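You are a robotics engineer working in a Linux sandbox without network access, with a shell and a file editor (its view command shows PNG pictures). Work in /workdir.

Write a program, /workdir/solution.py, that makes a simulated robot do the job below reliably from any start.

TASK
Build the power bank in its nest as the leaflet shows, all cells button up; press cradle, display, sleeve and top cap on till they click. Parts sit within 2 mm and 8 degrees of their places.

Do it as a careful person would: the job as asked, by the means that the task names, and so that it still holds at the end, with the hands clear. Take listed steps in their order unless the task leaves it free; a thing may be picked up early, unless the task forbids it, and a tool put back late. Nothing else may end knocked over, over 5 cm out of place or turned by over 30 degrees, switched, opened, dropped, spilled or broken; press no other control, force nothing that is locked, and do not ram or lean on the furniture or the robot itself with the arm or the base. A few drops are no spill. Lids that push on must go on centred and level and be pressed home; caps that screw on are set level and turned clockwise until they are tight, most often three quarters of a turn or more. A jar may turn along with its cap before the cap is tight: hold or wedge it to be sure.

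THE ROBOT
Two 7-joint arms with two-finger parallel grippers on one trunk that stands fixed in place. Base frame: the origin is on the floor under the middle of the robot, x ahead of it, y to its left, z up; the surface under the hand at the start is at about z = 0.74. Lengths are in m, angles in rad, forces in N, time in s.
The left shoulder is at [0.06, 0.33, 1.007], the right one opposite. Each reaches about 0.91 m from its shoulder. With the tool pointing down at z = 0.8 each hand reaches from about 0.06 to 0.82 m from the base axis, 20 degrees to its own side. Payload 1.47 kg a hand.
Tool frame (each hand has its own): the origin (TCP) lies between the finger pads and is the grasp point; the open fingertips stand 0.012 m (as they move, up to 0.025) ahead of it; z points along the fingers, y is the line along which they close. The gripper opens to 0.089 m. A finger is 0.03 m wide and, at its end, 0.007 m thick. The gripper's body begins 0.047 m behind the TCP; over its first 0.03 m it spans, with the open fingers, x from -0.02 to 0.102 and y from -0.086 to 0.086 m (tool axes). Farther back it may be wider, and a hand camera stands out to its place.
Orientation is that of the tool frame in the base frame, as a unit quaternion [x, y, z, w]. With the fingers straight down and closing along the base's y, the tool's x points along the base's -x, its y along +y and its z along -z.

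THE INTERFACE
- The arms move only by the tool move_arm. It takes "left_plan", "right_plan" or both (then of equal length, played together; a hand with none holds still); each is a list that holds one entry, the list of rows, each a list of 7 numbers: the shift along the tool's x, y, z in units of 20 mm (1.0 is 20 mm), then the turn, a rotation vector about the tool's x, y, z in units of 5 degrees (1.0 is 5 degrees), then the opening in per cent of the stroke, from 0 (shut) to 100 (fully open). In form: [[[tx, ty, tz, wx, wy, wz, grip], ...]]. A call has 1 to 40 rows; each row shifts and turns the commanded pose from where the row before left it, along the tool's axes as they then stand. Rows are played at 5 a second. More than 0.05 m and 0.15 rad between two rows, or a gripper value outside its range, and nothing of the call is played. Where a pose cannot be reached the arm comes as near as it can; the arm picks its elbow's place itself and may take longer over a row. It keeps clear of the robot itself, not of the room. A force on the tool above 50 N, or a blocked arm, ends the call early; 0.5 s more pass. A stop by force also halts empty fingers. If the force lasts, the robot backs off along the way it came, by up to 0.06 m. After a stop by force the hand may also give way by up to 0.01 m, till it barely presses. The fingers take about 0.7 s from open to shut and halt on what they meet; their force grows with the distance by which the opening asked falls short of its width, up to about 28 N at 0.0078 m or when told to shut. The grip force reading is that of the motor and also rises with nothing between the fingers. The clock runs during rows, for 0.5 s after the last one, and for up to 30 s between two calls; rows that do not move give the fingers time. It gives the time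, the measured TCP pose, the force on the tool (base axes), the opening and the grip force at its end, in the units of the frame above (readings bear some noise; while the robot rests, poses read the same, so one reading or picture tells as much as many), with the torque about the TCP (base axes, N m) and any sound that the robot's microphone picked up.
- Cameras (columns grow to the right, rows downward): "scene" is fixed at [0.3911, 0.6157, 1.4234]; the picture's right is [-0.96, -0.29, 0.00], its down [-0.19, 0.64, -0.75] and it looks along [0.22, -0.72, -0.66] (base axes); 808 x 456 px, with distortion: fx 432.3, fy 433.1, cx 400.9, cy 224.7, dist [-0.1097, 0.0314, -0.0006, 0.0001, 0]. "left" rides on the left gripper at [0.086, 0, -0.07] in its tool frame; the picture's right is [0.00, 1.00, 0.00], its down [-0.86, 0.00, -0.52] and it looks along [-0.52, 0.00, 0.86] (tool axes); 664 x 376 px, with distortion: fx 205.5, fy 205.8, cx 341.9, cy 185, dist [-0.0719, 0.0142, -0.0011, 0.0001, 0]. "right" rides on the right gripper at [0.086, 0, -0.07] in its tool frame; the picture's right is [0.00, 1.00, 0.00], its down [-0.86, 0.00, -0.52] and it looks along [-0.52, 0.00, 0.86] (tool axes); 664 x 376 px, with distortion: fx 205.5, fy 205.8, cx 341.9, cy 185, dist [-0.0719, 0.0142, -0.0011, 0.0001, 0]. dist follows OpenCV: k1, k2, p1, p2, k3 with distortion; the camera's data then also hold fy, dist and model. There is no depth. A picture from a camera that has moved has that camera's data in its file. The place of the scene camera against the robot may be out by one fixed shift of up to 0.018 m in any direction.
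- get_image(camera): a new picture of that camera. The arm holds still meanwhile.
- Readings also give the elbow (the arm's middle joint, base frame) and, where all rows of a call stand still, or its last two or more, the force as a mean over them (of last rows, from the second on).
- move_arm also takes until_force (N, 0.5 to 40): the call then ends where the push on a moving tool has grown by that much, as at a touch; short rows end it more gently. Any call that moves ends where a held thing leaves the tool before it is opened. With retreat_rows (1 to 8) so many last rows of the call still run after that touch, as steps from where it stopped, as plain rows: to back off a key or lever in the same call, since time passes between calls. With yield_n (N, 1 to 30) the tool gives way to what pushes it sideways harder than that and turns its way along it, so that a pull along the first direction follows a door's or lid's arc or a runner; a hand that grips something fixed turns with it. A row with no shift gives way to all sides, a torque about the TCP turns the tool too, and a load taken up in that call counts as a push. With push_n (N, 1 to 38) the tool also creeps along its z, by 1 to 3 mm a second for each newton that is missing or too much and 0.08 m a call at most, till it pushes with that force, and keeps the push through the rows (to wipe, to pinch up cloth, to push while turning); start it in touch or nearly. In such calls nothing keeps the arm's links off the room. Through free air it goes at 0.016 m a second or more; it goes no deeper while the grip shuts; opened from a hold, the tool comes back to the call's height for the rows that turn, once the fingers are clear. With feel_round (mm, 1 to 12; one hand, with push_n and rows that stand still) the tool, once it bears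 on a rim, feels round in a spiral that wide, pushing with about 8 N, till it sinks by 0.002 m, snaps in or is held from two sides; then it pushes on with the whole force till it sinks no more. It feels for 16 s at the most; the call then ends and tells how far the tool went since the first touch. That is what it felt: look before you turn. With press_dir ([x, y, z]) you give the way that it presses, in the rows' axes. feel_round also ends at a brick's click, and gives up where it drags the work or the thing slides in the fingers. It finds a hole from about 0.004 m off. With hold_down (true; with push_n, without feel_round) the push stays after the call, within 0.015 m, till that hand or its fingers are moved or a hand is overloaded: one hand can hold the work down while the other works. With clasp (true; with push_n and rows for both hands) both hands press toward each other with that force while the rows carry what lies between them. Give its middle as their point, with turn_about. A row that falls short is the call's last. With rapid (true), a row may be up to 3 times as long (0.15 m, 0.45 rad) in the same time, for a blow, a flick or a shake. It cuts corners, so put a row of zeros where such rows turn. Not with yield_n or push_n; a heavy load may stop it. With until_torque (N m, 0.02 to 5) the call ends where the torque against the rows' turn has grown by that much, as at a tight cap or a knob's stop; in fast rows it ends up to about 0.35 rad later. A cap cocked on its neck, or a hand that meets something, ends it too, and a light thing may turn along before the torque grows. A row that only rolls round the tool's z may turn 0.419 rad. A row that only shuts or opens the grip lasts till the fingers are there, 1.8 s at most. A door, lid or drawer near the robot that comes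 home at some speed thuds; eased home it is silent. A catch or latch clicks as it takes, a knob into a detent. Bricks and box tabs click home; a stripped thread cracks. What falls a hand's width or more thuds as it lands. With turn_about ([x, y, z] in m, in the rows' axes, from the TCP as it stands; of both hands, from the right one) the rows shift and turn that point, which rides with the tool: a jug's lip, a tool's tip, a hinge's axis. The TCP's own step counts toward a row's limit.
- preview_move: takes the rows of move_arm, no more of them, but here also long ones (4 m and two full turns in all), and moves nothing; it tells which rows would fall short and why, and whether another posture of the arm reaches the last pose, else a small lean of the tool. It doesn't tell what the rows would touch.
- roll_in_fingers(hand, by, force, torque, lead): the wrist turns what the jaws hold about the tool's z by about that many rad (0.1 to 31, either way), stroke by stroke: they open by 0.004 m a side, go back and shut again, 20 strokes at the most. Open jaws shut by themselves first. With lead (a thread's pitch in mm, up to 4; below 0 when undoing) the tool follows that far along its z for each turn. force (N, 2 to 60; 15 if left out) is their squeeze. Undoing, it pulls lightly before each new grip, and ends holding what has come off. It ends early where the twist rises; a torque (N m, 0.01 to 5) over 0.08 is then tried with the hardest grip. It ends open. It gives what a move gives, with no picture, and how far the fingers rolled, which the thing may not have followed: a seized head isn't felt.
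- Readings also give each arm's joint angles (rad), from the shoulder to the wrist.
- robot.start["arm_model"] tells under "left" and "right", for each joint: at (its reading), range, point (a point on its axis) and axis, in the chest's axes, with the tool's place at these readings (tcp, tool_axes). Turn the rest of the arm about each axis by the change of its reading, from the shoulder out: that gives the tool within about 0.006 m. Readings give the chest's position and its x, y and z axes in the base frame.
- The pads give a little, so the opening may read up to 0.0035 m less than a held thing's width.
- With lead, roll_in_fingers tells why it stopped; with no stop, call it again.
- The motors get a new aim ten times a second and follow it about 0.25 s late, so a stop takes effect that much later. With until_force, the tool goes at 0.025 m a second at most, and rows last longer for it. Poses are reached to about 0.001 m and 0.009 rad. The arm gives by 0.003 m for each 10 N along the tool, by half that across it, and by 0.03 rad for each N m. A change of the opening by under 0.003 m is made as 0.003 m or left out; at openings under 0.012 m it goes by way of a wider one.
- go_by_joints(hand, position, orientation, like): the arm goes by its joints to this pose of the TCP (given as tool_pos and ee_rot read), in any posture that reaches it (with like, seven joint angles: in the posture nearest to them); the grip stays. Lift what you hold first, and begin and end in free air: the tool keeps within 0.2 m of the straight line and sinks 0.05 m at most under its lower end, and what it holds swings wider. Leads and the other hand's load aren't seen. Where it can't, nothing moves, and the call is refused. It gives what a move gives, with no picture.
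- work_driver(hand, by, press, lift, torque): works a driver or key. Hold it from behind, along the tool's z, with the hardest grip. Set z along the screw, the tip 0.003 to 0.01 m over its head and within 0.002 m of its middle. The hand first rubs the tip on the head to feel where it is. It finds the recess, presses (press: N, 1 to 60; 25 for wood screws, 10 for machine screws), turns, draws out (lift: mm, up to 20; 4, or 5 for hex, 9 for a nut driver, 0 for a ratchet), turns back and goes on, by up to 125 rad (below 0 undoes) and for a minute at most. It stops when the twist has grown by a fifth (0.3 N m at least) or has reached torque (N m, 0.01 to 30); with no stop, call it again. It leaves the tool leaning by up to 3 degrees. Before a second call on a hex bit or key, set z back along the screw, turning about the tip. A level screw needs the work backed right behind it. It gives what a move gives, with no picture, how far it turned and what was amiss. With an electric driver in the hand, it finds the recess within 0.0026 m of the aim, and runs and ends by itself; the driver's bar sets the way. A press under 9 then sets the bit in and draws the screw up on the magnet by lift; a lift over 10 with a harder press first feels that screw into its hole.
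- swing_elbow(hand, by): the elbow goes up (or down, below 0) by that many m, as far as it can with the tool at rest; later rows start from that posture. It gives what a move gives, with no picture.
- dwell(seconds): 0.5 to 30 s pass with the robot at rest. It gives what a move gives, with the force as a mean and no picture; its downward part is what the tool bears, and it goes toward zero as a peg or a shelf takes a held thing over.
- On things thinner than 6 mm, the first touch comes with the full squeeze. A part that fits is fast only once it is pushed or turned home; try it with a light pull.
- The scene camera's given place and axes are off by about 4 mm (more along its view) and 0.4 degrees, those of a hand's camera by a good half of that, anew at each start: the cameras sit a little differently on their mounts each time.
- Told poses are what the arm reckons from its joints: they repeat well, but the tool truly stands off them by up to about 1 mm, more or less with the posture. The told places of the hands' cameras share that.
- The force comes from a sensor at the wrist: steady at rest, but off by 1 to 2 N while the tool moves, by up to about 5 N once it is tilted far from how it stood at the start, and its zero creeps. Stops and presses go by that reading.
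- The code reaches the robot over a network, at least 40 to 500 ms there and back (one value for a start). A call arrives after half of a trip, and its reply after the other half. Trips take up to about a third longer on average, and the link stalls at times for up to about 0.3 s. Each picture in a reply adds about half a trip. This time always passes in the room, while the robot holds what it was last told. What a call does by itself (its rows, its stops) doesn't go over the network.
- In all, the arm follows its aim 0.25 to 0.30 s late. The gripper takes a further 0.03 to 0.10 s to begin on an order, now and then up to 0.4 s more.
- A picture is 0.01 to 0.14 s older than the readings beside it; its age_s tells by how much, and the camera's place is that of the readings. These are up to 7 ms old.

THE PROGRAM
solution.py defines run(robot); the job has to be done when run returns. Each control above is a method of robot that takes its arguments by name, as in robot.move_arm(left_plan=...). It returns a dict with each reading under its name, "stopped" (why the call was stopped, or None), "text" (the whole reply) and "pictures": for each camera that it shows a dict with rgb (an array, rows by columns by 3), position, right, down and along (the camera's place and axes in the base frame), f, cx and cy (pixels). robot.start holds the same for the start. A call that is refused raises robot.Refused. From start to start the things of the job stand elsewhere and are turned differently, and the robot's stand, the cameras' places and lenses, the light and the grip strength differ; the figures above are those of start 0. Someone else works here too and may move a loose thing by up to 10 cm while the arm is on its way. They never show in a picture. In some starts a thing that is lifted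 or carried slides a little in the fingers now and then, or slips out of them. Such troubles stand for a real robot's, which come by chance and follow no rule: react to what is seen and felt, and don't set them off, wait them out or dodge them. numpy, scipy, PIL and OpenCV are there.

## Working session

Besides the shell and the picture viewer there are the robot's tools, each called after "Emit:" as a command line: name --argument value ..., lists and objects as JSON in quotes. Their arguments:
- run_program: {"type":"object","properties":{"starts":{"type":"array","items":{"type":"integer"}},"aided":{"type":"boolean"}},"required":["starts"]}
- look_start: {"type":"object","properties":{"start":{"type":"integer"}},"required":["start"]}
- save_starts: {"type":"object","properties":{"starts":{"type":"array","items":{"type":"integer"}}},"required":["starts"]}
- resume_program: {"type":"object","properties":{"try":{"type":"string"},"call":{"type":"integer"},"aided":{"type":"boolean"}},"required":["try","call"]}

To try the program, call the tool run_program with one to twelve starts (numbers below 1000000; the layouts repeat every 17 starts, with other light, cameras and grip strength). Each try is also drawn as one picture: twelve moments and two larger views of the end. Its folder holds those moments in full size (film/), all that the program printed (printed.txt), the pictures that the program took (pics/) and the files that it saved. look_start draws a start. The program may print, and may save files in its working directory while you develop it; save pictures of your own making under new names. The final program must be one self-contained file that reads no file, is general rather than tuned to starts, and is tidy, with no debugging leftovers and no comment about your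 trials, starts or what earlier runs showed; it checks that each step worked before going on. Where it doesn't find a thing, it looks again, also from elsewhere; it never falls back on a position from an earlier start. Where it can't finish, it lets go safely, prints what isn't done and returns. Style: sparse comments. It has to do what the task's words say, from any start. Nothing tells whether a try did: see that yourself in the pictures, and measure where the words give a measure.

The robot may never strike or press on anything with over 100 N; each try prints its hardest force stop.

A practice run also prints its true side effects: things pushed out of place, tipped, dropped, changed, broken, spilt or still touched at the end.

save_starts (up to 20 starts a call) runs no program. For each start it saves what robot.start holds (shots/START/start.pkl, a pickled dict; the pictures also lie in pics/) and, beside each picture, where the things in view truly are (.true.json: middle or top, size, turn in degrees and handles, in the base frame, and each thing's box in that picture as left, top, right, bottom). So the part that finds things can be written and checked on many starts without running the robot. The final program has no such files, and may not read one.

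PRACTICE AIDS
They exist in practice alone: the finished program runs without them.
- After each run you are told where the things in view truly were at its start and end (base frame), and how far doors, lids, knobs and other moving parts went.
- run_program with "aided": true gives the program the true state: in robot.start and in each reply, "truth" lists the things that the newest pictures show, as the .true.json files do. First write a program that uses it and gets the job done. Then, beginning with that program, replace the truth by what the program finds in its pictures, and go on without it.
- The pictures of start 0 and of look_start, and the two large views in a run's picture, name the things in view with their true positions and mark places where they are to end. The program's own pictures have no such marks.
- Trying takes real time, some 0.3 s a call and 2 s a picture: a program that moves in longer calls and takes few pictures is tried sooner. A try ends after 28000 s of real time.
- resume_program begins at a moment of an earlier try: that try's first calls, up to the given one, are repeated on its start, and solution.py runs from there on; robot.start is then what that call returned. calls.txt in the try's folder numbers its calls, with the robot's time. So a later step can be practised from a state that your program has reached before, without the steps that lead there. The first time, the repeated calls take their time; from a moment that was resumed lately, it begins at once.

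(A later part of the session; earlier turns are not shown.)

```bash
cd /workdir && cat src/d_vision.py src/e_arm.py
```

```text
# ---------------------------------------------------------------- matching shapes to pictures

GAMMA = 2.2
FINE = 3  # rendered samples along a pixel's side
VIVID = (2 * np.eye(3) - 1 / 3).astype(np.float32)  # hue counts twice as much as brightness


def blur(image, sigma):
    return cv2.GaussianBlur(image, (0, 0), sigma).reshape(image.shape)


def grow(mask, pixels):
    return cv2.dilate(mask.astype(np.uint8), cv2.getStructuringElement(cv2.MORPH_ELLIPSE, (2 * pixels + 1,) * 2)) > 0


def rasterize(quads, focal, cx, cy, width, height):
    """Index of the nearest quad (or -1) and its inverse depth per pixel; quads are in the camera's frame."""
    normal = np.cross(quads[:, 2] - quads[:, 0], quads[:, 3] - quads[:, 1])
    offset = (normal * quads[:, 0]).sum(1)
    shown = np.flatnonzero((offset < -1e-13) & (quads[:, :, 2].min(1) > 0.01))
    quads, plane = quads[shown], normal[shown] / offset[shown, None]
    u = quads[..., 0] / quads[..., 2] * focal + cx
    v = quads[..., 1] / quads[..., 2] * focal + cy
    top = np.ceil(v.min(1)).clip(0, height).astype(int)
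    count = np.ceil(v.max(1)).clip(0, height).astype(int) - top
    face = np.repeat(np.arange(len(shown)), count)
    row = np.arange(count.sum()) + np.repeat(top - np.cumsum(count) + count, count)
    u0, v0, u1, v1 = u[face], v[face], np.roll(u, 1, 1)[face], np.roll(v, 1, 1)[face]
    cut = (v0 <= row[:, None]) != (v1 <= row[:, None])
    x = u0 + (row[:, None] - v0) * (u1 - u0) / np.where(cut, v1 - v0, 1)
    left = np.ceil(np.where(cut, x, np.inf).min(1).clip(0, width)).astype(int)
    length = (np.ceil(np.where(cut, x, -np.inf).max(1).clip(0, width)).astype(int) - left).clip(0)
    plane = plane[face] * 2.0 ** 30
    slope = (plane[:, 0] / focal).astype(np.int64) << 16
    first = (plane[:, 0] * (left - cx) / focal + plane[:, 1] * (row - cy) / focal + plane[:, 2]).astype(np.int64)
    start = np.cumsum(length) - length
    run = np.arange(length.sum())
    keys = np.repeat((first << 16) + shown[face] + 1 - slope * start, length) + np.repeat(slope, length) * run
    nearest = np.zeros(width * height, np.int64)
    np.maximum.at(nearest, run + np.repeat(row * width + left - start, length), keys)
    nearest = nearest.reshape(height, width)
    return (nearest & 0xFFFF).astype(np.int32) - 1, nearest.astype(np.float32) * 2.0 ** -46


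class Picture:
    """A hand camera's picture; `frame` is the camera's pose and `hand` the gripper's faces in the room."""

    def __init__(self, data, tool, mount, opening):
        self.light = 255 * (np.asarray(data['rgb'], np.float32) / 255) ** GAMMA
        self.focal = np.array([data['f'], data.get('fy', data['f'])])
        self.centre = np.array([data['cx'], data['cy']]) - 0.5
        self.dist = data.get('dist', np.zeros(5))
        self.tool, self.frame, self.opening = tool, tool @ mount, opening
        self.hand = apply(tool, Shape(finger_faces(opening) + linkage_faces(opening)).quads)

    def pixels(self, rays):
        depth = np.maximum(rays[..., 2], 1e-6)
        x, y = rays[..., 0] / depth, rays[..., 1] / depth
        k1, k2, p1, p2, k3 = self.dist
        r2 = np.minimum(x * x + y * y, 20)
        gain = 1 + r2 * (k1 + r2 * (k2 + r2 * k3))
        bent = np.stack([x * gain + 2 * p1 * x * y + p2 * (r2 + 2 * x * x),
                         y * gain + 2 * p2 * x * y + p1 * (r2 + 2 * y * y)], -1)
        return np.where(r2[..., None] < 20, bent * self.focal + self.centre, -9).astype(np.float32)

    def sample(self, rays, image):
        """Colours along these rays of the camera's frame, and which of them lie in the picture."""
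        pixels = self.pixels(rays)
        inside = cv2.remap(np.ones(image.shape[:2], np.uint8), pixels, None, cv2.INTER_NEAREST) > 0
        return cv2.remap(image, pixels, None, cv2.INTER_CUBIC, borderMode=cv2.BORDER_REPLICATE), inside


class Window:
    """An undistorted cut-out of a picture around a shape."""

    def __init__(self, picture, shape, T, zoom=1.0, margin=10, cover=None):
        corners = apply(inv(picture.frame) @ T, shape.corners)
        ahead = unit(corners.mean(0))
        across = unit(np.cross([0.12, 1, 0], ahead))
        self.turn = pose(R=np.array([across, np.cross(ahead, across), ahead]).T)
        self.picture = picture
        self.focal = picture.focal[0] * zoom / max(ahead[2], 0.6)
        corners = corners @ self.turn[:3, :3]
        spots = (corners[:, :2] / np.maximum(corners[:, 2:], 0.01)).clip(-1.2, 1.2) * self.focal
        self.cx, self.cy = margin - spots.min(0)
        self.width, self.height = (np.ptp(spots, axis=0) + 2 * margin + 1).astype(int)
        x, y = np.meshgrid(np.arange(self.width) - self.cx, np.arange(self.height) - self.cy)
        rays = np.dstack([x, y, np.full(x.shape, self.focal)]) @ self.turn[:3, :3].T
        source = picture.light if zoom >= 1 else blur(picture.light, 0.55 * np.sqrt(zoom ** -2 - 1))
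        self.image, self.valid = picture.sample(rays, source)
        self.view = inv(picture.frame @ self.turn)
        self.cover = self.draw(picture.hand if cover is None else np.concatenate([picture.hand, cover]), 1)[1]

    def draw(self, quads, fine):
        return rasterize(apply(self.view, quads), self.focal * fine, (self.cx + 0.5) * fine - 0.5,
                         (self.cy + 0.5) * fine - 0.5, self.width * fine, self.height * fine)

    def render(self, shape, T):
        """Shade of each fine sample (the last is the background), its inverse depth, and the pixels in plain view."""
        index, near = self.draw(apply(T, shape.quads), FINE)
        body = near[FINE // 2::FINE, FINE // 2::FINE]
        body = np.where(body > 0, body, cv2.dilate(np.ascontiguousarray(body), np.ones((13, 13))))
        hidden = self.cover > body * (1 + 1.5 * MM * body)
        return np.r_[shape.group, len(shape.shades)].astype(np.int32)[index], near, self.valid & ~grow(hidden, 2)

    def coverage(self, shade, n):
        cell = (np.arange(self.height * FINE) // FINE)[:, None] * self.width + np.arange(self.width * FINE) // FINE
        share = np.bincount((cell * n + shade).ravel(), minlength=self.width * self.height * n)
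        return share.reshape(self.height, self.width, n).astype(np.float32) / FINE ** 2

    def sensitivity(self, shade, near, paint, M):
        """Change of the rendered colours with each of the six motions of the shape at M."""
        size = self.width * self.height
        change = np.zeros((6, 3, size), np.float32)
        for axis, (dy, dx) in enumerate(((0, 1), (1, 0))):
            y, x = np.nonzero(shade[:shade.shape[0] - dy, :shade.shape[1] - dx] != shade[dy:, dx:])
            keep = np.maximum(shade[y, x], shade[y + dy, x + dx]) < len(paint)
            y, x = y[keep], x[keep]
            row, column = y // FINE, x // FINE
            jump = (paint[shade[y, x], row, column] - paint[shade[y + dy, x + dx], row, column]) / FINE
            close = np.maximum(near[y, x], near[y + dy, x + dx])
            ray = np.c_[(x / FINE - self.cx) / self.focal, (y / FINE - self.cy) / self.focal, np.ones(len(x))]
            pull = (np.eye(3)[axis] - np.outer(ray[:, axis], UP)) * (self.focal * close)[:, None] @ M[:3, :3]
            flow = np.c_[pull, np.cross(apply(inv(M), ray / close[:, None]), pull)]
            for i, c in itertools.product(range(6), range(3)):
                change[i, c] += np.bincount(row * self.width + column, flow[:, i] * jump[:, c], size)
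        return np.ascontiguousarray(change.reshape(18, self.height, self.width).transpose(1, 2, 0))

    def compare(self, shape, T, sheen=True):
        """Paints the shape at T in the colours that suit best; tells how well that fits and how to move it."""
        n = len(shape.shades)
        shade, near, clear = self.render(shape, T)
        share = self.coverage(shade, n + 1)
        body = share[..., n] < 0.5
        used = clear & grow(body, 5)
        area = share[clear][:, :n].sum(0)
        if (body & clear).sum() < 10:
            return None
        image = self.image @ VIVID
        present = np.flatnonzero(share[..., :n].any((0, 1)))
        soft = blur(np.ascontiguousarray(share[..., np.r_[present, n]]), 0.6)
        paint = np.zeros((n + 1, self.height, self.width, 3), np.float32)
        around = (clear & ~grow(body, 2)).astype(np.float32)[..., None] + 1e-4
        paint[n] = blur(image * around, 2.0) / blur(around, 2.0)
        goal = image - soft[..., -1:] * paint[n]
        for k in np.flatnonzero(area[present] > 150) if sheen else ():
            inside = clear & ~grow(share[..., present[k]] < 0.99, 1)
            if inside.sum() > 60:
                gate = inside.astype(np.float32)[..., None]
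                paint[present[k]] = blur((image - image[inside].mean(0)) * gate, 4.0) / (blur(gate, 4.0) + 0.02)
                goal -= soft[..., k:k + 1] * paint[present[k]]
        gate = used.astype(np.float32)[..., None]
        balance = 0.85 * blur(gate, 0.6) / (blur(gate, 2.5) + 1e-4)
        gain = ((blur(self.image.mean(2), 1.5)[used, None].clip(0) + 1.5) / 255) ** (1 / GAMMA - 1) / GAMMA

        def edges(layers):
            layers = layers * gate
            return (blur(layers, 0.6) - balance * blur(layers, 2.5))[used] * gain

        basis, goal = edges(soft[..., :-1]), edges(goal)
        weight, misfit = np.ones((len(goal), 1), np.float32), np.zeros(used.shape, np.float32)
        for _ in range(2):
            gram = basis.T @ (basis * weight) + 0.002 * np.eye(len(present))
            tints = np.linalg.solve(gram, basis.T @ (goal * weight) + 0.002 * image[body & clear].mean(0))
            residual = goal - basis @ tints.astype(np.float32)
            misfit[used] = (residual ** 2).sum(1)
            local = blur(misfit, 2.0)[used]
            weight = (1 / (1 + local / (6 * np.median(local) + 18)))[:, None].astype(np.float32)
        paint[present] += tints[:, None, None].astype(np.float32)
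        change = edges(blur(self.sensitivity(shade, near, paint, self.view @ T), 0.6)).reshape(-1, 6, 3)
        gram = basis.T @ (basis * weight) + 0.002 * np.eye(len(present))
        hessian, gradient = np.zeros((6, 6)), np.zeros(6)
        for c in range(3):
            part = change[..., c] - basis @ np.linalg.solve(gram, basis.T @ (change[..., c] * weight))
            hessian += part.T @ (part * weight)
            gradient += (part * weight).T @ residual[:, c]
        variance = 100 * ((weight * residual ** 2).sum() / weight.sum() + 1)
        colours = np.zeros((n, 3))
        colours[present] = 255 * ((tints @ inv(VIVID)).clip(0) / 255) ** (1 / GAMMA)
        plain = (edges(image - image[used].mean(0)) ** 2).sum(1)
        rim = (clear & body & grow(~body, 1))[used]
        inner = (clear & ~grow(~body, 1)).astype(np.float32)[..., None] + 1e-4
        step = np.linalg.norm((blur(image * inner, 1.2) / blur(inner, 1.2) - paint[n])[used] * gain, axis=1)
        return dict(outline=step[rim], colours=colours, area=area, hessian=hessian / variance, gradient=gradient / variance,
                    left=np.sqrt(misfit[used] + 4).sum(), whole=np.sqrt(plain + 4).sum())


class Match:
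    """A shape's pose in some pictures, with the share of their edges that it explains."""

    def __init__(self, shape, T, results):
        self.shape, self.T, self.results = shape, T, results
        self.score = 1 - sum(r['left'] for r in results) / sum(r['whole'] for r in results) if results else 0.0
        self.contrast = np.percentile(np.concatenate([[0]] + [r['outline'] for r in results]), 20)
        # Only a cell's button end is grey.
        self.score -= 0.08 * (self.greyness('ring', 1) < 0.7 or self.greyness('foot', 0) > 0.7)

    def colour(self, shade):
        picked = np.array([name == shade for name in self.shape.shades])
        area = sum(r['area'][picked].sum() for r in self.results)
        return sum(r['area'][picked] @ r['colours'][picked] for r in self.results) / area if area > 60 else None

    def greyness(self, shade, unseen):
        colour = self.colour(shade)
        return unseen if colour is None else colour.min() / (colour.max() + 1)


def best_of(matches):
    return max(matches, key=lambda match: match.score)


def fit(shape, T, pictures, leeway, zooms=(0.5, 1.0), cover=None, rounds=8, pivot=None):
    """Moves the shape from T until it matches the pictures. The leeway is in mm and degrees along the pivot's axes,
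    or else along the room's axes at the shape's middle."""
    M = inv(pose(apply(T, shape.middle)) if pivot is None else pivot) @ T
    lever = np.block([[M[:3, :3], np.cross(M[:3, 3], M[:3, :3].T).T], [np.zeros((3, 3)), M[:3, :3]]])
    lever /= (np.maximum(leeway, 1e-3) * UNITS)[:, None]
    stiffness, start, results = lever.T @ lever, T, []
    reach = norm(shape.high - shape.low) / 2
    for zoom in zooms:
        windows = [Window(picture, shape, T, zoom, cover=cover) for picture in pictures]
        before = np.zeros(6)
        for _ in range(rounds):
            results = [r for r in (window.compare(shape, T, zoom >= 1) for window in windows) if r]
            if not results:
                break
            away = inv(start) @ T
            hessian = sum(r['hessian'] for r in results) + stiffness
            step = np.linalg.solve(hessian, sum(r['gradient'] for r in results)
                                   - stiffness @ np.r_[away[:3, 3], rotvec(away)])
            same_way = step @ hessian @ before > 0.5 * np.sqrt((step @ hessian @ step) * (before @ hessian @ before))
            T, before = T @ twist(step * (1.8 if same_way else 1.0)), step
            if norm(step[:3]) + reach * norm(step[3:]) < 0.04 * MM / zoom ** 3:
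                break
    return Match(shape, T, results)


# ---------------------------------------------------------------- one arm

CAMERA = shift(0.086, 0, -0.07) @ spin('y', -31.13) @ spin('z', 90)


class Chain:
    """An arm's kinematics, solved with the elbow straight above the line from shoulder to wrist."""

    def __init__(self, start, hand):
        model = start['arm_model'][hand]
        chest = pose(start['chest position'], np.array(start['chest axes']).T)
        self.zero, self.limits = np.array(model['at']), np.array(model['range'])
        self.points = apply(chest, model['point'])
        self.axes = np.array([unit(chest[:3, :3] @ axis) for axis in model['axis']])
        self.tool = chest @ pose(model['tcp'], np.array(model['tool_axes']).T)
        self.shoulder = self.points[0]

    def forward(self, joints):
        turns = Rotation.from_rotvec(self.axes * (joints - self.zero)[:, None]).as_matrix()
        T, points, axes = np.eye(4), [], []
        for turn, point, axis in zip(turns, self.points, self.axes):
            points.append(T[:3, :3] @ point + T[:3, 3])
            axes.append(T[:3, :3] @ axis)
            T = T @ pose(point - turn @ point, turn)
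        return T @ self.tool, np.array(points), np.array(axes)

    def solve(self, T, stretch=0.0):
        """Joint angles for this tool pose, or None if it is not comfortably in reach."""
        wrist = T[:3, 3] - 0.247 * T[:3, 2] - self.shoulder
        if not 0.2 < norm(wrist) < 0.725 + stretch:
            return None
        joints = np.array([np.arctan2(wrist[1], wrist[0]) * np.sign(self.axes[0, 2]), 0.2, 0, 1.9, 0, 1.1, 0])
        now, _, axes = self.forward(joints)
        joints[6] = np.radians(yaw_of(inv(now) @ T)) * np.sign(axes[6] @ now[:3, 2])
        free = [0, 1, 3, 4, 5, 6]
        for _ in range(30):
            now, points, axes = self.forward(joints)
            error = np.r_[T[:3, 3] - now[:3, 3], 0.3 * rotvec(T @ inv(now))]
            if norm(error) < 2e-4:
                joints[6] = wrap(joints[6], 2 * np.pi)
                room = min(*(joints - self.limits[:, 0]), *(self.limits[:, 1] - joints), 2.4 - abs(joints[4]),
                           joints[5] + 0.05, 10 * (0.66 - norm(points[5] - self.shoulder)))
                return joints if room > 0.2 - 10 * stretch else None
            jacobian = np.vstack([np.cross(axes, now[:3, 3] - points).T, 0.3 * axes.T])[:, free]
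            step = jacobian.T @ np.linalg.solve(jacobian @ jacobian.T + 5e-5 * np.eye(6), error)
            joints[free] += step * min(1, 0.5 / np.abs(step).max())
        return None

    def within_reach(self, T):
        inward = unit((self.shoulder - T[:3, 3]) * (1, 1, 0))
        nearer = (pose(inward * way) @ T for way in np.arange(0, 0.1, 0.01))
        return next((pulled for pulled in nearer if self.solve(raised(pulled, 0.01)) is not None), T)


class Arm:
    """`aim` is the pose that the robot was last told, `load` the thing in the hand, `held` its pose there
    (`taken` at first) and `bias` what makes this arm's readings agree with the other's."""

    def __init__(self, robot, hand):
        self.robot, self.hand = robot, hand
        self.side = 1 if hand == 'left' else -1
        self.chain = Chain(robot.start, hand)
        self.mount, self.bias = CAMERA, np.zeros(3)
        self.clicks, self.load, self.held, self.taken, self.width = 0, None, None, None, 0.0
        self.read(robot.start)
        self.aim, self.jaws = self.T.copy(), min(self.opening, STROKE)

    def read(self, reply):
        hand = self.hand
        self.T = pose(self.bias + reply[hand + '_tool_pos'], Rotation.from_quat(reply[hand + '_ee_rot']).as_matrix())
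        self.joints = np.array(reply[hand + '_joint angles'])
        self.force = np.array(reply[hand + '_contact_force'])
        self.opening = reply[hand + '_opening']
        self.stopped = reply['stopped'] or ''
        self.clicks += len(re.findall('click|snap', reply['text']))

    def rebase(self, offset):
        self.bias, self.T, self.aim = self.bias + offset, pose(offset) @ self.T, pose(offset) @ self.aim

    def take(self, thing, held):
        self.load, self.held, self.taken, self.width = thing, held, held, self.opening

    def check_hold(self):
        if self.load and ('left the tool' in self.stopped or self.opening < max(0.4 * self.width, self.width - 0.006)):
            thing, self.load = self.load, None
            thing.T, thing.lost = self.T @ self.held, True
            raise Trouble(f'the {thing.kind.name} slipped out of the fingers')

    def play(self, poses, **options):
        """One call of move_arm through these poses; gives those that are left after a stop."""
        poses = [self.aim] + poses
        steps = [inv(a) @ b for a, b in zip(poses, poses[1:])]
        rows = [[*(s[:3, 3] / 0.02).tolist(), *(rotvec(s) / np.radians(5)).tolist(), 100 * self.jaws / STROKE]
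                for s in steps]
        try:
            self.read(self.robot.move_arm(**{self.hand + '_plan': [np.round(rows, 6).tolist()]}, **options))
        except self.robot.Refused as refusal:
            raise Trouble(f'a move was refused: {refusal}') from None
        row = re.search(r'row (\d+)', self.stopped)
        row = min(int(row[1]), len(rows)) if row else len(rows)
        self.aim, way = poses[row].copy(), poses[row][:3, 3] - poses[row - 1][:3, 3]
        if "row's line" in self.stopped:
            self.aim[:3, 3] += way * (way @ (self.T[:3, 3] - self.aim[:3, 3])) / (way @ way + 1e-14)
        lag = offsets(inv(self.aim) @ self.T)
        adrift = max(norm(lag[:3]) / 5, norm(lag[3:]) / 1.7) * (norm(self.force) < 2)
        if adrift > 3 and not options:
            self.stopped = self.stopped or 'a pose is out of reach'
        if adrift > 1 or 'push_n' in options or self.stopped and "row's line" not in self.stopped:
            self.aim = self.T.copy()
        self.check_hold()
        return poses[row:]

    def move(self, *stations, jaws=None, stride=0.03, **options):
        """Sets the jaws, then goes straight from station to station; tells whether it got there."""
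        poses = []
        if jaws is not None:
            self.jaws, poses = float(np.clip(jaws, 0, STROKE)), [self.aim] * 2
        for start, end in zip((self.aim, *stations), stations):
            way, turn = end[:3, 3] - start[:3, 3], rotvec(inv(start) @ end)
            n = max(1, int(np.ceil(max(norm(way) / stride, norm(turn) / 0.12) - 1e-6)))
            poses += [pose(way * i / n) @ start @ twist(np.r_[0, 0, 0, turn * i / n]) for i in range(1, n + 1)]
        rest = self.play(poses[:40], **options) + poses[40:]
        if 'left the tool' in self.stopped or poses[40:] and not self.stopped:
            return self.move(*rest, stride=stride, **options)
        return not self.stopped

    def go(self, *stations, **options):
        if not self.move(*stations, **options):
            raise Trouble(f'the {self.hand} arm was stopped: {self.stopped}')

    def by_joints(self, T, joints, splits=2):
        """Goes by the joints; a way that the robot refuses is tried in two halves."""
        try:
            self.read(self.robot.go_by_joints(hand=self.hand, position=(T[:3, 3] - self.bias).tolist(),
                                              orientation=Rotation.from_matrix(T[:3, :3]).as_quat().tolist(),
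                                              like=joints.tolist()))
        except self.robot.Refused:
            if not splits:
                return self.go(T)
            halfway = (self.joints + joints) / 2
            between = self.chain.forward(halfway)[0]
            self.by_joints(raised(between, max(0, min(T[2, 3], self.T[2, 3]) - between[2, 3])), halfway, splits - 1)
            return self.by_joints(T, joints, splits - 1)
        self.aim = T.copy() if norm(T[:3, 3] - self.T[:3, 3]) < 3 * MM and not self.stopped else self.T.copy()
        self.check_hold()
        if self.stopped and 'left the tool' not in self.stopped:
            raise Trouble(f'the {self.hand} arm was stopped: {self.stopped}')

    def trim(self, height):
        """Corrects the small error with which a height was reached."""
        for _ in range(3):
            if 0.3 * MM < abs(height - self.T[2, 3]) < 2 * MM:
                self.move(raised(self.aim, 0.7 * (height - self.T[2, 3])))

    def feel(self):
        self.play([self.aim] * 2, push_n=4, feel_round=2.5, press_dir=(-self.aim[2, :3]).tolist())

    def push(self, force, floor):
        """Presses down till a click, this force or this height, leaning against the way in which the arm gives."""
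        clicks, idle = self.clicks, self.force.clip(-0.5, 0.5)
        out = unit((self.T[:3, 3] - self.chain.shoulder) * (1, 1, 0))
        lean = Rotation.from_rotvec(-0.004 * np.cross(out, UP)).as_matrix()
        for _ in range(12):
            way = -4 * (UP + 0.3 * out) + 0.25 * (self.force - idle) * (1, 1, 0)
            self.move(pose(self.aim[:3, 3] + way * MM, lean @ self.aim[:3, :3]))
            log('  push', (self.T[:3, 3] - (0, 0, floor)) / MM, round(180 - tilt_of(self.T), 1), self.force, self.clicks - clicks, self.stopped)
            if self.stopped or self.clicks > clicks or self.force[2] > force or self.T[2, 3] < floor:
                break
        self.move(self.T, stride=0.012)

    def look(self):
        data = self.robot.get_image(camera=self.hand)['pictures'][self.hand]
        axes = Rotation.from_matrix(np.array([data['right'], data['down'], data['along']]).T).as_matrix()
        return Picture(data, pose(self.T[:3, 3], axes @ CAMERA[:3, :3].T), self.mount, self.opening)
```

```bash
cd /workdir && cat src/f_find.py; cat dev/hdr.py; cat dev/mk.sh; cat dev/plan2.py; cat dev/st.py
```

```text
# ---------------------------------------------------------------- finding things

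GRID = 2 * MM
AREA = np.dstack(np.meshgrid(np.arange(0.26, 0.88, GRID), np.arange(-0.54, 0.54, GRID)))


def ramp(value, zero, one):
    return np.clip((value - zero) / (one - zero), 0, 1)


def tones(colours):
    """How much each pixel looks like the named materials; the colours are balanced on the green mat."""
    total = colours.clip(0).sum(-1) + 0.03
    r, g, b = np.moveaxis((colours.clip(0) + 0.01) / total[..., None], -1, 0)
    glow, grey = np.log(total), ramp(np.maximum(np.maximum(r, g), b), 0.48, 0.41)
    return dict(mat=ramp(g, 0.45, 0.5), teal=ramp((b - r) / g, 0.34, 0.42) * ramp(g - b, 0.05, 0.12),
                red=ramp(r - g, 0.2, 0.4) * ramp(b, 0.27, 0.22), warm=ramp(r - b, 0.08, 0.2) * ramp(g - b, 0.02, 0.07),
                pink=ramp(r - g, 0.08, 0.16) * ramp(b - g, -0.02, 0.02), blue=ramp(b, 0.42, 0.5), grey=grey,
                pale=grey * ramp(glow, 0.6, 1.2), dark=grey * ramp(glow, 0.6, 0.1),
                black=ramp(g, 0.5, 0.44) * ramp(glow, -0.8, -1.4), glow=glow, green=4 * g)


class Thing:
    def __init__(self, kind, T):
        self.kind, self.T, self.lost, self.stuck, self.score = kind, T, False, 0, 0.0

    @property
    def middle(self):
        return apply(self.T, self.kind.shape.middle)

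    @property
    def top(self):
        return np.r_[self.middle[:2], apply(self.T, self.kind.shape.corners)[:, 2].max()]


@functools.cache
def dots(kind):
    """Points spread over a kind's faces."""
    points = []
    for a, b, c, d in kind.shape.quads:
        u, v = (np.linspace(0, 1, min(int(norm(side) / (1.5 * MM)) + 2, 90)) for side in (b - a, d - a))
        u, v = u[:, None, None], v[:, None]
        points.append(((1 - v) * (a + u * (b - a)) + v * (d + u * (c - d))).reshape(-1, 3))
    points = np.concatenate(points)
    points = points[np.argsort(-np.abs(points - kind.shape.middle).sum(1))]
    return points[np.unique(np.round(points / (3.5 * MM)), axis=0, return_index=True)[1]]


def quads_of(things):
    return np.concatenate([np.zeros((0, 4, 3))] + [apply(thing.T, thing.kind.shape.quads) for thing in things])


class View:
    """What a picture shows apart from the hand and the things that are known already."""

    def __init__(self, picture, known):
        light = blur(picture.light, 0.7)
        green = (light[..., 1] > 2 * light[..., 0]) & (light[..., 1] > 1.3 * light[..., 2])
        if green.mean() > 0.04:
            self.colours = light * np.float32([0.137, 0.55, 0.31]) / np.median(light[green], 0)
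        else:
            self.colours = light * 0.8 / np.median(light[:len(light) // 2], (0, 1))
        self.picture = picture
        quads = apply(inv(picture.frame), np.concatenate([picture.hand, quads_of(known)]))
        self.near = cv2.dilate(rasterize(quads, 200, 450, 250, 900, 500)[1].astype(np.float32), np.ones((5, 5)))

    def at(self, points):
        """Tones at these points, and how well they are seen."""
        rays = apply(inv(self.picture.frame), points)
        colours, inside = self.picture.sample(rays, self.colours)
        depth = np.maximum(rays[..., 2], 1e-3)
        spots = (rays[..., :2] / depth[..., None] * 200 + (450, 250)).astype(np.float32)
        inside &= cv2.remap(self.near, spots, None, cv2.INTER_NEAREST) * (depth + 3 * MM) < 1
        return tones(colours), (inside * (0.25 / np.linalg.norm(rays, axis=-1)) ** 6).astype(np.float32)


def slice_through(views, z):
    """Tones and edge directions on a surface of height z, averaged over the views."""
    sums, total = {}, 0.003
    for view in views:
        seen, weight = view.at(np.dstack([AREA, np.broadcast_to(z, AREA.shape[:2])]))
        weight = cv2.erode(weight, np.ones((3, 3)))
        slopes = [cv2.Sobel(seen[name], -1, 1, 0) + 1j * cv2.Sobel(seen[name], -1, 0, 1) for name in ('glow', 'green')]
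        edge = sum(s * s for s in slopes) / (sum(np.abs(s) ** 2 for s in slopes) + 0.1)
        for name, value in dict(seen, cos=edge.real, sin=edge.imag).items():
            sums[name] = sums.get(name, 0) + value * weight
        total = total + weight
    return {name: (value / total).astype(np.float32) for name, value in sums.items()}


def peaks(score, count, spacing):
    score = score.copy()
    for _ in range(count):
        row, column = np.unravel_index(score.argmax(), score.shape)
        if score[row, column] < 0.15:
            return
        yield row, column
        cv2.circle(score, (int(column), int(row)), int(spacing / GRID), 0, -1)


def outline_scores(layers, kind, size):
    """For each spot, how well an oblong of that size and the kind's tone suits, and at which turn."""
    n = int(norm(size[:2]) / 2 / GRID) + 5
    spots = (np.arange(-n, n + 1) + 1j * np.arange(-n, n + 1)[:, None]) * GRID
    best, turn = np.zeros(layers['glow'].shape, np.float32), np.zeros(layers['glow'].shape)
    padded = [fft.next_fast_len(side + 2 * n, True) for side in best.shape]
    spectra = {name: fft.rfft2(layers.get(name, layers[kind.tone]), padded) for name in ('tone', 'cos', 'sin')}

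    def mean(weights, **factors):
        product = sum(spectra[name] * fft.rfft2((factor * weights / weights.sum()).astype(np.float32), padded)
                      for name, factor in factors.items())
        return fft.irfft2(product, padded)[n:n + best.shape[0], n:n + best.shape[1]]

    for yaw in np.arange(0, 180, 5 if n > 15 else 15):
        local, facing = spots * np.exp(-1j * np.radians(yaw)), np.exp(2j * np.radians(yaw))
        x, y = np.abs(local.real) - size[0] / 2, np.abs(local.imag) - size[1] / 2
        out = np.maximum(x, y)
        inside, outside = mean(out < -GRID / 2, tone=1), mean((out > GRID) & (out < 4 * GRID), tone=1)
        edges = np.minimum(*(mean(np.exp(-(out / GRID) ** 2) * (s * x > s * y), cos=s * facing.real, sin=s * facing.imag)
                             for s in (-1, 1)))
        score = np.minimum(inside / kind.share, 1) ** 2 * (edges + 0.5 * (inside - outside))
        turn[score > best] = yaw
        best = np.maximum(best, score)
    return best, turn


class Bench:
    """The table with its mat, the leaflet and everything that has been found on it."""

    def __init__(self, pictures):
        self.table, self.things, self.stands, self.decoys, self.failed = 0.74, [], [], [], []
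        views = [View(picture, []) for picture in pictures]
        green = slice_through(views, self.table + MAT)['mat'] > 0.5
        outlines, _ = cv2.findContours(cv2.morphologyEx(green.astype(np.uint8), cv2.MORPH_CLOSE, np.ones((5, 5))),
                                       cv2.RETR_EXTERNAL, cv2.CHAIN_APPROX_NONE)
        rim = AREA[0, 0] + max(outlines, key=cv2.contourArea)[:, 0] * GRID
        middle = (rim.min(0) + rim.max(0)) / 2
        self.mat = np.array([[self.commonest(rim[side * (rim[:, i] - middle[i]) > 0, i]) for i in (0, 1)] for side in (-1, 1)])
        self.leaflet = self.find_leaflet(slice_through(views, self.table))

    @staticmethod
    def commonest(values):
        return values[np.argmax((np.abs(values - values[:, None]) < GRID / 2).sum(1))]

    def find_leaflet(self, layers):
        """The leaflet's foot is the long step from dull to bright behind the mat."""
        glow, green = layers['glow'], layers['mat']
        step = (np.roll(glow, -1, 1) - np.roll(glow, 1, 1)).clip(-0.4, 0.4) * (1 - np.roll(green, 2, 1))
        step[np.abs(AREA[..., 0] - self.mat[1, 0] - 0.03) > 0.05] = 0
        best = (-1, None)
        for yaw in np.arange(-10, 10.1, 0.5):
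            line = np.zeros((211, 41), np.float32)
            line[np.arange(211), np.round(20 - (np.arange(211) - 105) * np.tan(np.radians(yaw))).astype(int)] = 1
            score = cv2.filter2D(step, -1, line, borderType=cv2.BORDER_CONSTANT)
            if score.max() > best[0]:
                best = score.max(), shift(*AREA.reshape(-1, 2)[score.argmax()], self.table) @ spin('z', yaw)
        return Thing(LEAFLET, best[1])

    def ground(self, xy, soft=1e-6, margin=0.0):
        inside = np.minimum(xy - self.mat[0], self.mat[1] - xy).min(-1) + margin
        return self.table + MAT * ramp(inside, -soft, soft)

    def settled(self, kind, T):
        """T made level and put on the ground, if it nearly is."""
        level = levelled(T)
        corners = apply(level, kind.shape.corners)
        gap = corners[:, 2].min() - self.ground(apply(level, kind.shape.middle)[:2])
        gap -= STAND * (kind in STANDS and gap > STAND / 2)
        return raised(level, -gap) if np.abs(level[2, :3]).max() > 0.999999 and abs(gap) < 3.5 * MM else T

    def ceiling(self, carried):
        """The height above which the way is free."""
        tops = [thing.top[2] for thing in self.things if thing is not carried and not thing.lost]
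        return max(tops + [self.table + MAT + CELL.size[2]]) + 0.02

    def has_room_for(self, tool):
        """Whether the hand keeps to the table's width."""
        return np.abs(gripper_corners(tool, STROKE / 2)[:, 1] - self.mat[:, 1].mean()).max() < 0.52

    def all(self, kind):
        return [thing for thing in self.things if thing.kind is kind]

    def missing(self):
        return [kind for kind in KINDS if len(self.all(kind)) < kind.count]

    def outline_guesses(self, kind, rests, views):
        size = np.abs(rests[0][:3, :3]) @ kind.size
        ground = self.ground(AREA, max(size[:2]) / 2)
        layers = slice_through(views, ground + (kind.level if rests is UPRIGHT else size[2]))
        score, turn = outline_scores(layers, kind, size)
        turns = (0, 90) if kind is SLEEVE and rests is not UPRIGHT else (0, 180) if kind.period == 360 else (0,)
        for spot in peaks(score, 5, min(size[:2]) / 2 + 0.008):
            middle = shift(*AREA[spot], ground[spot] + size[2] / 2)
            yield (score[spot] * (1 if rests is kind.rests[0] else 0.85),
                   [middle @ spin('z', turn[spot] + yaw) @ rest @ pose(-kind.shape.middle)
                    for yaw in turns for rest in rests])

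    def cell_guesses(self, views):
        """Teal spots near the ground, each with the rod through it that is teal in all views; then pale tops."""
        ground = self.ground(AREA, 0.005)
        score = blur(slice_through(views, ground + 0.012)['teal'] ** 2
                     + 0.5 * slice_through(views, ground + 0.04)['teal'] ** 2, 2.5)
        turns = np.array([spin('z', yaw) @ spin('y', tilt) for tilt in range(0, 91, 15)
                          for yaw in (range(0, 360, 15) if tilt else [0])])
        probes = [(x, y, z) for z in (-26, -13, 0, 13, 26) for x, y in circle(0, 0, 4.5, 4)]
        probes = np.array(probes + [(x, y, 32) for x, y in circle(0, 0, 4.5, 4)]) * MM
        shifts = np.array(list(itertools.product(range(-30, 31, 3), range(-30, 31, 3), [0]))) * MM
        axes = turns[:, :3, 2]
        for spot in peaks(score, 4, 0.014):
            foot = np.r_[AREA[spot], ground[spot]]
            middles = foot + shifts[:, None] + np.outer(0.0325 * axes[:, 2] + 0.009 * np.hypot(*axes[:, :2].T), UP)
            near = np.linalg.norm(np.cross(middles - foot - 0.012 * UP, axes), axis=2) < 0.007 + 0.007 * axes[:, 2] ** 50
            middles, chosen = middles[near], turns[np.nonzero(near)[1]]
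            seen = [view.at(middles[:, None] + probes @ chosen[:, :3, :3].transpose(0, 2, 1)) for view in views]
            teal, pale = (sum(tone[name] * w ** 0.3 for tone, w in seen) / (sum(w ** 0.3 for _, w in seen) + 0.1)
                          for name in ('teal', 'pale'))
            stance, teal = np.digitize(chosen[:, 2, 2], (0.01, 0.99)), teal[:, :-4].mean(1)
            worth = teal * (1 + 0.7 * pale[:, -4:].mean(1) * (stance == 2))
            best = [i for i in (np.argmax(worth * (stance == k)) for k in range(3)) if worth[i] > worth.max() - 0.2]
            yield teal.max(), [pose(middles[i]) @ chosen[i] @ flip @ pose(-CELL.shape.middle)
                               for i in best for flip in UPRIGHT + FLIPPED]
        tops = slice_through(views, ground + CELL.size[2])['pale']
        for spot in peaks(blur(tops, 1.5) - 1.5 * blur(tops, 6), 2, 0.014):
            yield 0.4, [shift(*AREA[spot], ground[spot])]

    def guesses(self, kind, views, hard, hunches):
        """Likely places, each as a measure of its promise and some poses."""
        for thing in hunches:
            yield 0.9, [thing.T]
        around = circle(0, 0, min(0.011, kind.size.max() / 6), 6) if hard else []
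        for rests in kind.rests[:None if hard else 1]:
            for hint, poses in self.cell_guesses(views) if kind is CELL else self.outline_guesses(kind, rests, views):
                yield hint, [shift(x, y) @ T for x, y in [(0, 0)] + around for T in poses]

    def lies_flat(self, kind, T):
        corners = apply(T, kind.shape.corners)
        return np.ptp(self.ground(corners[:, :2], 2 * MM)) == 0 and np.abs(T[2, :3]).max() > 0.9999

    def examine(self, kind, poses, views):
        """The best fit from these poses in the nearest views, kept level where the ground is."""
        corners = apply(poses[0], kind.shape.middle + 0.7 * (kind.shape.corners - kind.shape.middle))
        worth = [view.at(corners[None])[1].mean() for view in views]
        pictures = [views[i].picture for i in np.argsort(worth)[::-1][:3] if worth[i] > 0.05 * max(worth)]
        zooms, cover = (0.5, 1.0) if kind.size.max() > 0.05 else (1.0,), quads_of(self.things)

        def attempt(T, pictures, zooms, rounds):
            rise, lean = (5 if kind in STANDS else 1, 0.5) if self.lies_flat(kind, T) else (4, 8)
            match = fit(kind.shape, T, pictures, (5, 5, rise, lean, lean, 8), zooms, cover, rounds)
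            match.score *= min(1, match.contrast / kind.contrast)
            return match

        if len(poses) > 4:
            rough = sorted((attempt(T, pictures[:2], zooms[:1], 4) for T in poses), key=lambda match: -match.score)
            poses = [match.T for match in rough[:3]]
        return best_of(attempt(T, pictures, zooms, 8) for T in poses)

    def search(self, kind, pictures, hard, hunches=()):
        """Adds the things of this kind that are missing and show in the pictures."""
        hunches = iter([thing for thing in hunches if thing.kind is kind])
        while kind in self.missing():
            views, best = [View(picture, self.things + [self.leaflet]) for picture in pictures], (0, None)
            for hint, poses in self.guesses(kind, views, hard, hunches):
                if 0.9 * hint < best[0]:
                    continue
                match = self.examine(kind, poses, views)
                thing = Thing(kind, self.settled(kind, match.T))
                doubt = 0.15 * sum(d.kind is kind and norm(d.middle - thing.middle) < 0.008 for d in self.decoys)
                taken = any(norm(other.middle - thing.middle) < 0.008 for other in self.all(kind))
                log('  found', kind.name, 'hard' * hard, round(float(hint), 2), round(float(match.score), 2), thing.middle / MM, round(tilt_of(thing.T)), quiet=not hard)
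                if match.score > kind.good - 0.08 * hard and hint * (match.score - doubt) > best[0] and not taken:
                    best = hint * (match.score - doubt), thing
                    if kind.count > 1 and match.score > 0.55:
                        break
            if not best[1]:
                return
            self.things.append(best[1])

    def search_all(self, pictures, hunches=()):
        """First looks for everything as it usually lies, then harder for what is left, and for what fell."""
        fallen = [thing.kind for thing in hunches if thing.lost and len(thing.kind.rests) > 1]
        for hard, kind in itertools.product((False, True), KINDS):
            if hard or kind not in fallen:
                self.search(kind, pictures, hard, hunches)


import sys, os, pickle, time, traceback
np.set_printoptions(precision=2, suppress=True, linewidth=250)
cv2.setNumThreads(1)
DEV = {}
class Rec:
    def __init__(s, robot):
        s._r = robot; s.start = robot.start; s.Refused = robot.Refused; s.n = 0; s.t = 0
        s.f = open('log.pkl', 'wb'); s._log('start', {}, robot.start)
    def _log(s, name, kw, r):
        d = {k: v for k, v in r.items() if k != 'pictures'}; s.t = r.get('t', s.t)
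        d['pictures'] = {c: {k: v for k, v in p.items() if k != 'rgb'} for c, p in r.get('pictures', {}).items()}
        pickle.dump((s.n, name, kw, d), s.f); s.f.flush()
        for l in r.get('text', '').split('\n'):
            if 'heard' in l and name != 'start': log('   >>>', l)
    def __getattr__(s, name):
        def f(**kw):
            try: r = getattr(s._r, name)(**kw)
            except s.Refused as e: log('   >>> REFUSED', name, e); raise
            s.n += 1; s._log(name, kw, r); return r
        return f
def log(*a, quiet=False):
    with open('quiet.txt' if quiet else 'dev.txt', 'a') as f: print('%4d %5.0f' % (DEV['r'].n, DEV['r'].t), *a, file=f)
def _save(b):
    ts = b.bench.things; d = lambda t: dict(vars(t), kind=t.kind.name)
    pickle.dump(dict(call=DEV['r'].n, bench={k: v.T if k == 'leaflet' else [d(t) for t in v] if k in ('things', 'decoys') else [(next(q.name for q in STANDS if STANDS[q] is t.kind), t.T) for t in v] if k == 'stands' else v for k, v in vars(b.bench).items()}, stack=[ts.index(t) for t in b.stack],
        arms=[dict(bias=a.bias, mount=a.mount, aim=a.aim, jaws=a.jaws, chain=vars(a.chain)) for a in b.arms], parked=[a in b.parked for a in b.arms]), open('state%d.pkl' % DEV['r'].n, 'wb'))
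    log('== STEP', len(b.stack) - 1, STEPS[len(b.stack) - 1].kind.name, 'cpu', round(time.process_time()))
log.save = _save
log.trace = lambda: log(traceback.format_exc())
def restore(b, f):
    s = pickle.load(open(f, 'rb')); K = {k.name: k for k in (*KINDS, BASE)}
    def thing(d):
        t = Thing(K[d['kind']], d['T']); vars(t).update(dict(d, kind=t.kind)); return t
    b.bench = Bench.__new__(Bench); b.bench.failed = []; vars(b.bench).update(s['bench']); b.bench.leaflet = Thing(LEAFLET, b.bench.leaflet)
    b.bench.things, b.bench.decoys = [thing(d) for d in b.bench.things], [thing(d) for d in b.bench.decoys]
    b.bench.stands = [Thing(STANDS[K[x[0]]], x[1]) for x in b.bench.stands if isinstance(x, tuple)]
    b.stack = [b.bench.things[i] for i in s['stack']]; b.nest, = b.bench.all(NEST)
    for a, d, p in zip(b.arms, s['arms'], s['parked']):
        a.rebase(d['bias']); a.mount, a.aim, a.jaws = d['mount'], d['aim'], d['jaws']; vars(a.chain).update(d['chain'])
        if p: b.parked.add(a)
    DEV['r'].n = s['call']
_observe, _init, _run = Builder.observe, Builder.__init__, run
def observe(self, thing, pictures, *a, **k):
    m = _observe(self, thing, pictures, *a, **k); fr = sys._getframe(1)
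    while fr.f_code.co_name.startswith('<'): fr = fr.f_back
    with open('obs.pkl', 'ab') as f: pickle.dump(dict(call=DEV['r'].n, kind=thing.kind.name, T0=thing.T, T=m.T, score=m.score, who=fr.f_code.co_name, mounts={a.hand: a.mount for a in self.arms}, others=[(t.kind.name, t.T) for t in self.bench.things if t is not thing]), f)
    return m
def init(self, robot):
    _init(self, robot)
    files = ['/workdir/runs/%s/state%s.pkl' % tuple(s.split(':')) for s in STATE]
    if STATE: restore(self, min(files, key=lambda f: sum(norm(a.T - d['aim']) for a, d in zip(self.arms, pickle.load(open(f, 'rb'))['arms']))))
Builder.observe, Builder.__init__ = observe, init
def run(robot):
    if 'arm_model' not in robot.start: robot.start['arm_model'] = pickle.load(open('/workdir/shots/0/start.pkl', 'rb'))['arm_model']
    DEV['r'] = Rec.__new__(Rec); DEV['r'].__init__(robot)
    _run(DEV['r'])
    log('END cpu', round(time.process_time()))
#!/bin/bash
# mk.sh ["run_startS:call ..."] [extra.py]
cd /workdir; cat src/*.py dev/hdr.py > solution.py
echo "STATE = '${1:-}'.split()" >> solution.py
[ -n "$2" ] && cat $2 >> solution.py
python3 -c "import solution" && rm -rf __pycache__
import sys; sys.path.insert(0,'/workdir/dev')
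from plan1 import *
def show(gs,T): 
    if not gs: return 'none'
    a=gs[0]; s='%s %.1f/%d/w%d %s'%(a.arm.hand[0],a.cost,180-tilt_of(T@a.hold),a.width/MM,(a.hold[:3,3]/MM).round())
    if len(gs)>1: b=gs[1]; s+=' > %.1f/%d/w%d %s face %.1f room %.1f z%.2f'%(b.cost,180-tilt_of(b.goal@b.hold),b.width/MM,(b.hold[:3,3]/MM).round(),-a.hold[:3,2]@b.hold[:3,2],apart(a,b)/MM,a.goal[2,3])
    return s
if __name__=='__main__':
  for st in map(int,sys.argv[1:]):
    b=bench(st); N=b.things[0].T; done=[]
    for k,x,y,z,drop in steps[:-2]:
        th=[t for t in b.all(k) if t not in done][0]; th.T=N@shift(x*MM,y*MM,(z+9.8)*MM); done.append(th)
    sl,=b.all(SLEEVE); goals=[N@shift(z=.0098)@spin('z',a) for a in (0,180)]
    for flip in (0,180):
        t0=time.time(); T=SLEEVE.turned(sl.T,spin('y',flip)); g=Planner(b,arms,sl,T).relay(goals)
        print(st,show(g,T),'(%.0fs)'%(time.time()-t0),flush=True)
import sys; sys.path.insert(0,'/workdir/dev')
from slips import *
class A:
    def __init__(s,h): s.hand=h; s.side=1 if h=='left' else -1; s.chain=Chain(pickle.load(open('/workdir/shots/0/start.pkl','rb')),h); s.load=None
arms=[A('left'),A('right')]
def state(n,s,i):
    d=pickle.load(open(rundir(n,s)+'/state%d.pkl'%i,'rb')); b=Bench.__new__(Bench); b.failed=[]; vars(b).update(d['bench']); b.leaflet=Thing(LEAFLET,b.leaflet)
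    def thing(x):
        t=Thing(KN[x['kind']],x['T']); vars(t).update(dict(x,kind=t.kind)); return t
    b.things,b.decoys=[thing(x) for x in b.things],[thing(x) for x in b.decoys]
    b.stands=[Thing(STANDS[KN[x[0]]],x[1]) for x in b.stands if isinstance(x,tuple)]
    B=Builder.__new__(Builder); B.arms,B.bench,B.stack,B.parked=arms,b,[b.things[k] for k in d['stack']],set(); B.nest,=b.all(NEST)
    for a,x in zip(arms,d['arms']): vars(a).update({k:v for k,v in x.items() if k!='chain'})
    return B
def desc(t): return '%s %s yaw %.0f tilt %.0f'%(t.kind.name,(t.middle/MM).round(1),yaw_of(t.T),tilt_of(t.T))
@functools.cache
def allshots(n,s):
    d=rundir(n,s); L=read(d); fs=sorted(glob.glob(d+'/pics/*.png'),key=lambda f:int(os.path.basename(f).split('_')[0]))
    k=sum(1 for x in L if x[1]=='get_image'); fs=fs[len(fs)-k:]; out=[]; last=L[0][3]
    for c,name,kw,r in L:
        if name!='get_image': last=r
        else:
            h=kw['camera']; p=dict(r['pictures'][h],file=fs[len(out)]); out.append((c,h,p,toolof(last,h),dict(last,truth=r.get('truth',[]))))
    return out
@functools.cache
def mounts(n,s):
    M={}
    for l in open(rundir(n,s)+'/quiet.txt'):
        if 'calibrate' in l: M[l.split()[3]]=twist(np.array(l[l.index('[')+1:l.index(']')].split(),float)*UNITS)@CAMERA
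    return M
def load(n,s,x):
    x[2]['rgb']=cv2.imread(x[2]['file'])[:,:,::-1]; p=rawpic(x,mounts(n,s)[x[1]]); del x[2]['rgb']; p.call,p.truth,p.file=x[0],x[4]['truth'],x[2]['file']; return p
def picat(n,s,c): return load(n,s,next(x for x in allshots(n,s) if x[0]==c))
def surveys(n,s):
    """lists of the calls of the first-round surveys"""
    c=[x[0] for x in allshots(n,s) if any(norm((x[3][0,3]-a,abs(x[3][1,3])-b))<.012 for a,b,_ in OUTLOOKS[0]) and x[3][2,3]>.91]
    return [c[i:i+8] for i in range(0,len(c)-7,8)]
def truthof(ps):
    out=[]
    for p in ps:
        out+=[t for t in p.truth if not any(u['name']==t['name'] and norm(np.subtract(u['centre'],t['centre']))<.008 for u in out)]
    return out
```

```bash
cd /workdir && diff dev/src_v4/g_plan.py src/g_plan.py | grep '^<' | head -90; cat dev/plan1.py; cat dev/exp5.py; cat dev/sub.py
```

```text
<             across = -arm.side * (tool[1, 3] - 0.1 * tool[1, 2])
<                 0.5 * (joints[6] / 2) ** 4 + 0.1 * joints[6] ** 2 + 0.3 * joints[4] ** 2 + ramp(across, -0.15, 0.15))
<         best, (poses, widths, costs) = Grasp(np.inf, *[None] * 5), holds(self.kind)
<         for place, scale in zip([self.T] + goals, (22, 18)):
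<             lean = np.degrees(np.arccos(np.clip(-poses[:, :3, 2] @ place[2, :3], -1, 1)))
<             costs = np.where((lean < 52) & (np.abs(poses[:, :3, 1] @ place[2, :3]) < 0.7),
<                              costs + (lean / scale) ** 2, np.inf)
<         for tried, i in enumerate(np.argsort(costs)[:1500]):
<             if costs[i] + 0.7 + tried / 400 >= best.cost:
<             hold, width = poses[i], widths[i]
<             if costs[i] + 0.3 + min(self.strain(arm, self.T, hold) for arm in self.arms) >= best.cost:
<             squeeze, opening = min((self.crowding(self.T, hold, opening, 1.5 * MM) + extra, opening) for opening, extra
<                                    in ((min(width + 0.011, STROKE), 0), (min(width + 0.005, STROKE), 0.7)))
<             for goal in goals if costs[i] + squeeze < best.cost else ():
<                 strains = [self.strain(arm, self.T, hold) + self.strain(arm, goal, hold) for arm in self.arms]
<                 cost = costs[i] + squeeze + min(strains)
<                 cost += self.crowding(raised(goal, drop), hold, width + 0.004, 0.4 * MM) if cost < best.cost else 0
<                 if cost < best.cost:
<                     best = Grasp(cost, self.arms[np.argmin(strains)], hold, width, opening, goal)
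<         return best if best.arm else None
< 
<     def stand_up(self):
<         return self.best(self.free_places(np.eye(4)))
< 
<     def lay_down(self):
<         """A grasp that lays the thing where it can be stood up from."""
<         rests = [spin('x', 90) @ spin('z', yaw) for yaw in range(0, 360, 90 if self.kind.period else 30)]
<         rests.sort(key=lambda rest: -rest[2, :3] @ self.T[2, :3] - 0.1 * abs(rest[2, 0]) * (self.kind is SLEEVE))
<         for rest in rests[:4] * (self.kind not in STANDS):
<             places = self.free_places(rest)
<             while places and (grasp := self.best(places)):
<                 if Planner(self.bench, self.arms, self.thing, grasp.goal).stand_up():
<                     return grasp
<                 places = [T for T in places if norm(rotvec(inv(T) @ grasp.goal)) > 0.8]
<         return None
import sys; sys.path.insert(0,'/workdir/dev')
from st import *
def bench(st):
    b=Bench.__new__(Bench); b.failed=[]; b.mat,lf,th=pickle.load(open('/workdir/dev/bench%d.pkl'%st,'rb')); b.things=[Thing(KN[n],T) for n,T in th]; b.table=.74
    if st in(0,4,8): lf=shift(*b.things[0].T[:2,3],.74)@shift(.194)
    b.leaflet=Thing(LEAFLET,lf); b.stands=[Thing(STANDS[t.kind],t.T) for t in b.things if t.kind in STANDS]
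    return b
steps=[(PLATE,0,0,0,2.8),(CRADLE,0,0,0,0)]+[(CELL,x,y,2.8,15) for x,y in SITES]+[(SPACER,0,0,59,0),(BAR,0,10.2,67.8,0),(BAR,0,-10.2,67.8,0),(BOARD,0,0,75.7,0),(DISPLAY,6,0,77.4,0),(BUTTON,28.9,0,77.4,0),(SLEEVE,0,0,0,0),(CAP,0,0,78.1,0)]
if __name__=='__main__':
  for st in map(int,sys.argv[1:]):
    b=bench(st); N=b.things[0].T; done=[]; out=[]; t0=time.time()
    for k,x,y,z,drop in steps:
        seat=N@shift(x*MM,y*MM,(z+9.8)*MM); goals=[seat@spin('z',a) for a in range(0,360,k.period or 45)]
        th=min([t for t in b.all(k) if t not in done],key=lambda t:norm(t.T[:3,3]-N[:3,3])+(tilt_of(t.T)>20))
        for rep in range(4):
            t1=time.time(); P=Planner(b,arms,th); g=P.best(goals,drop*MM) if tilt_of(th.T)<50 else None; tag=''
            if not g: g=P.stand_up(); tag='UP'
            if not g: g=P.lay_down(); tag='LAY'
            if not g: out.append(k.name+' NONE'); break
            if tag or g.cost>3 or time.time()-t1>3: out.append('%s%s:%s%.1f/%d/w%d(%.0fs)'%(tag,k.name.split()[-1],g.arm.hand[0],g.cost,180-tilt_of(th.T@g.hold),g.width/MM,time.time()-t1))
            th.T=g.goal
            if not tag: break
        th.T=seat; done.append(th)
    print(st,'%.0fs'%(time.time()-t0),' '.join(out),flush=True)
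def build(self):
    L, R = self.arms; r = L.robot
    def face(a, y, roll): return shift(0.48, y, 1.02) @ spin('x', 90 * a.side) @ spin('z', roll)
    def to(a, T):
        j = a.chain.solve(T); log('to', a.hand, None if j is None else np.degrees(j).round()); a.by_joints(T, j); log('  at', offsets(inv(T) @ a.T), a.force)
    def probe(name, a, way):
        rows = [[0, 0, 0.002 / 0.02, 0, 0, 0, 100 * a.jaws / STROKE]] * int(way / 2)
        t = r.preview_move(**{a.hand + '_plan': [rows]})['text']; log(name, t[:330].replace('\n', ' | '))
    to(R, face(R, -0.12, 180)); to(L, face(L, 0.12, 180))
    R.go(face(R, -0.03, 180), jaws=0.047); L.go(face(L, 0.06, 180), jaws=0.047)
    log('tips gap', 90 - 2 * tip_ahead(0.047) / MM); probe('facing same roll', L, 80); L.look(); R.look()
    L.move(jaws=0.058); probe('facing same roll 58', L, 80)
    L.go(shift(0.036) @ face(L, 0.06, 180)); probe('offset 36', L, 80)
    L.go(shift(0.045) @ face(L, 0.06, 180)); probe('offset 45', L, 80)
    R.move(jaws=0.078); L.go(face(L, 0.06, 180), face(L, 0.06, 90), jaws=0.049); probe('crossed 78/49', L, 80); L.look()
    L.move(jaws=0.013); probe('crossed 78/13', L, 80)
    R.move(jaws=0.024); L.move(jaws=0.02); log('tips gap', 90 - 2 * tip_ahead(0.022) / MM); probe('crossed 24/20', L, 80)
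    R.move(jaws=0.078); L.move(face(L, 0.01, 90), jaws=0.049, stride=0.003, until_force=4); log('real', L.T[:3, 3], L.force, R.force, L.stopped); L.look(); R.look()
    r.get_image(camera='scene')
    L.go(face(L, 0.12, 90)); R.go(face(R, -0.12, 180))
    self.parked = set(self.arms)
Builder.build = build
def sub(f,a,b,n=1):
    f='/workdir/'+f if '/' in f else __import__('glob').glob('/workdir/src/'+f+'_*.py')[0]
    s=open(f).read(); assert a in s,(f,a); open(f,'w').write(s.replace(a,b,n))
def between(f,a,b,new):
    f='/workdir/'+f if '/' in f else __import__('glob').glob('/workdir/src/'+f+'_*.py')[0]
    s=open(f).read(); i=s.index(a); j=s.index(b,i) if b else len(s); open(f,'w').write(s[:i]+new+s[j:])
```

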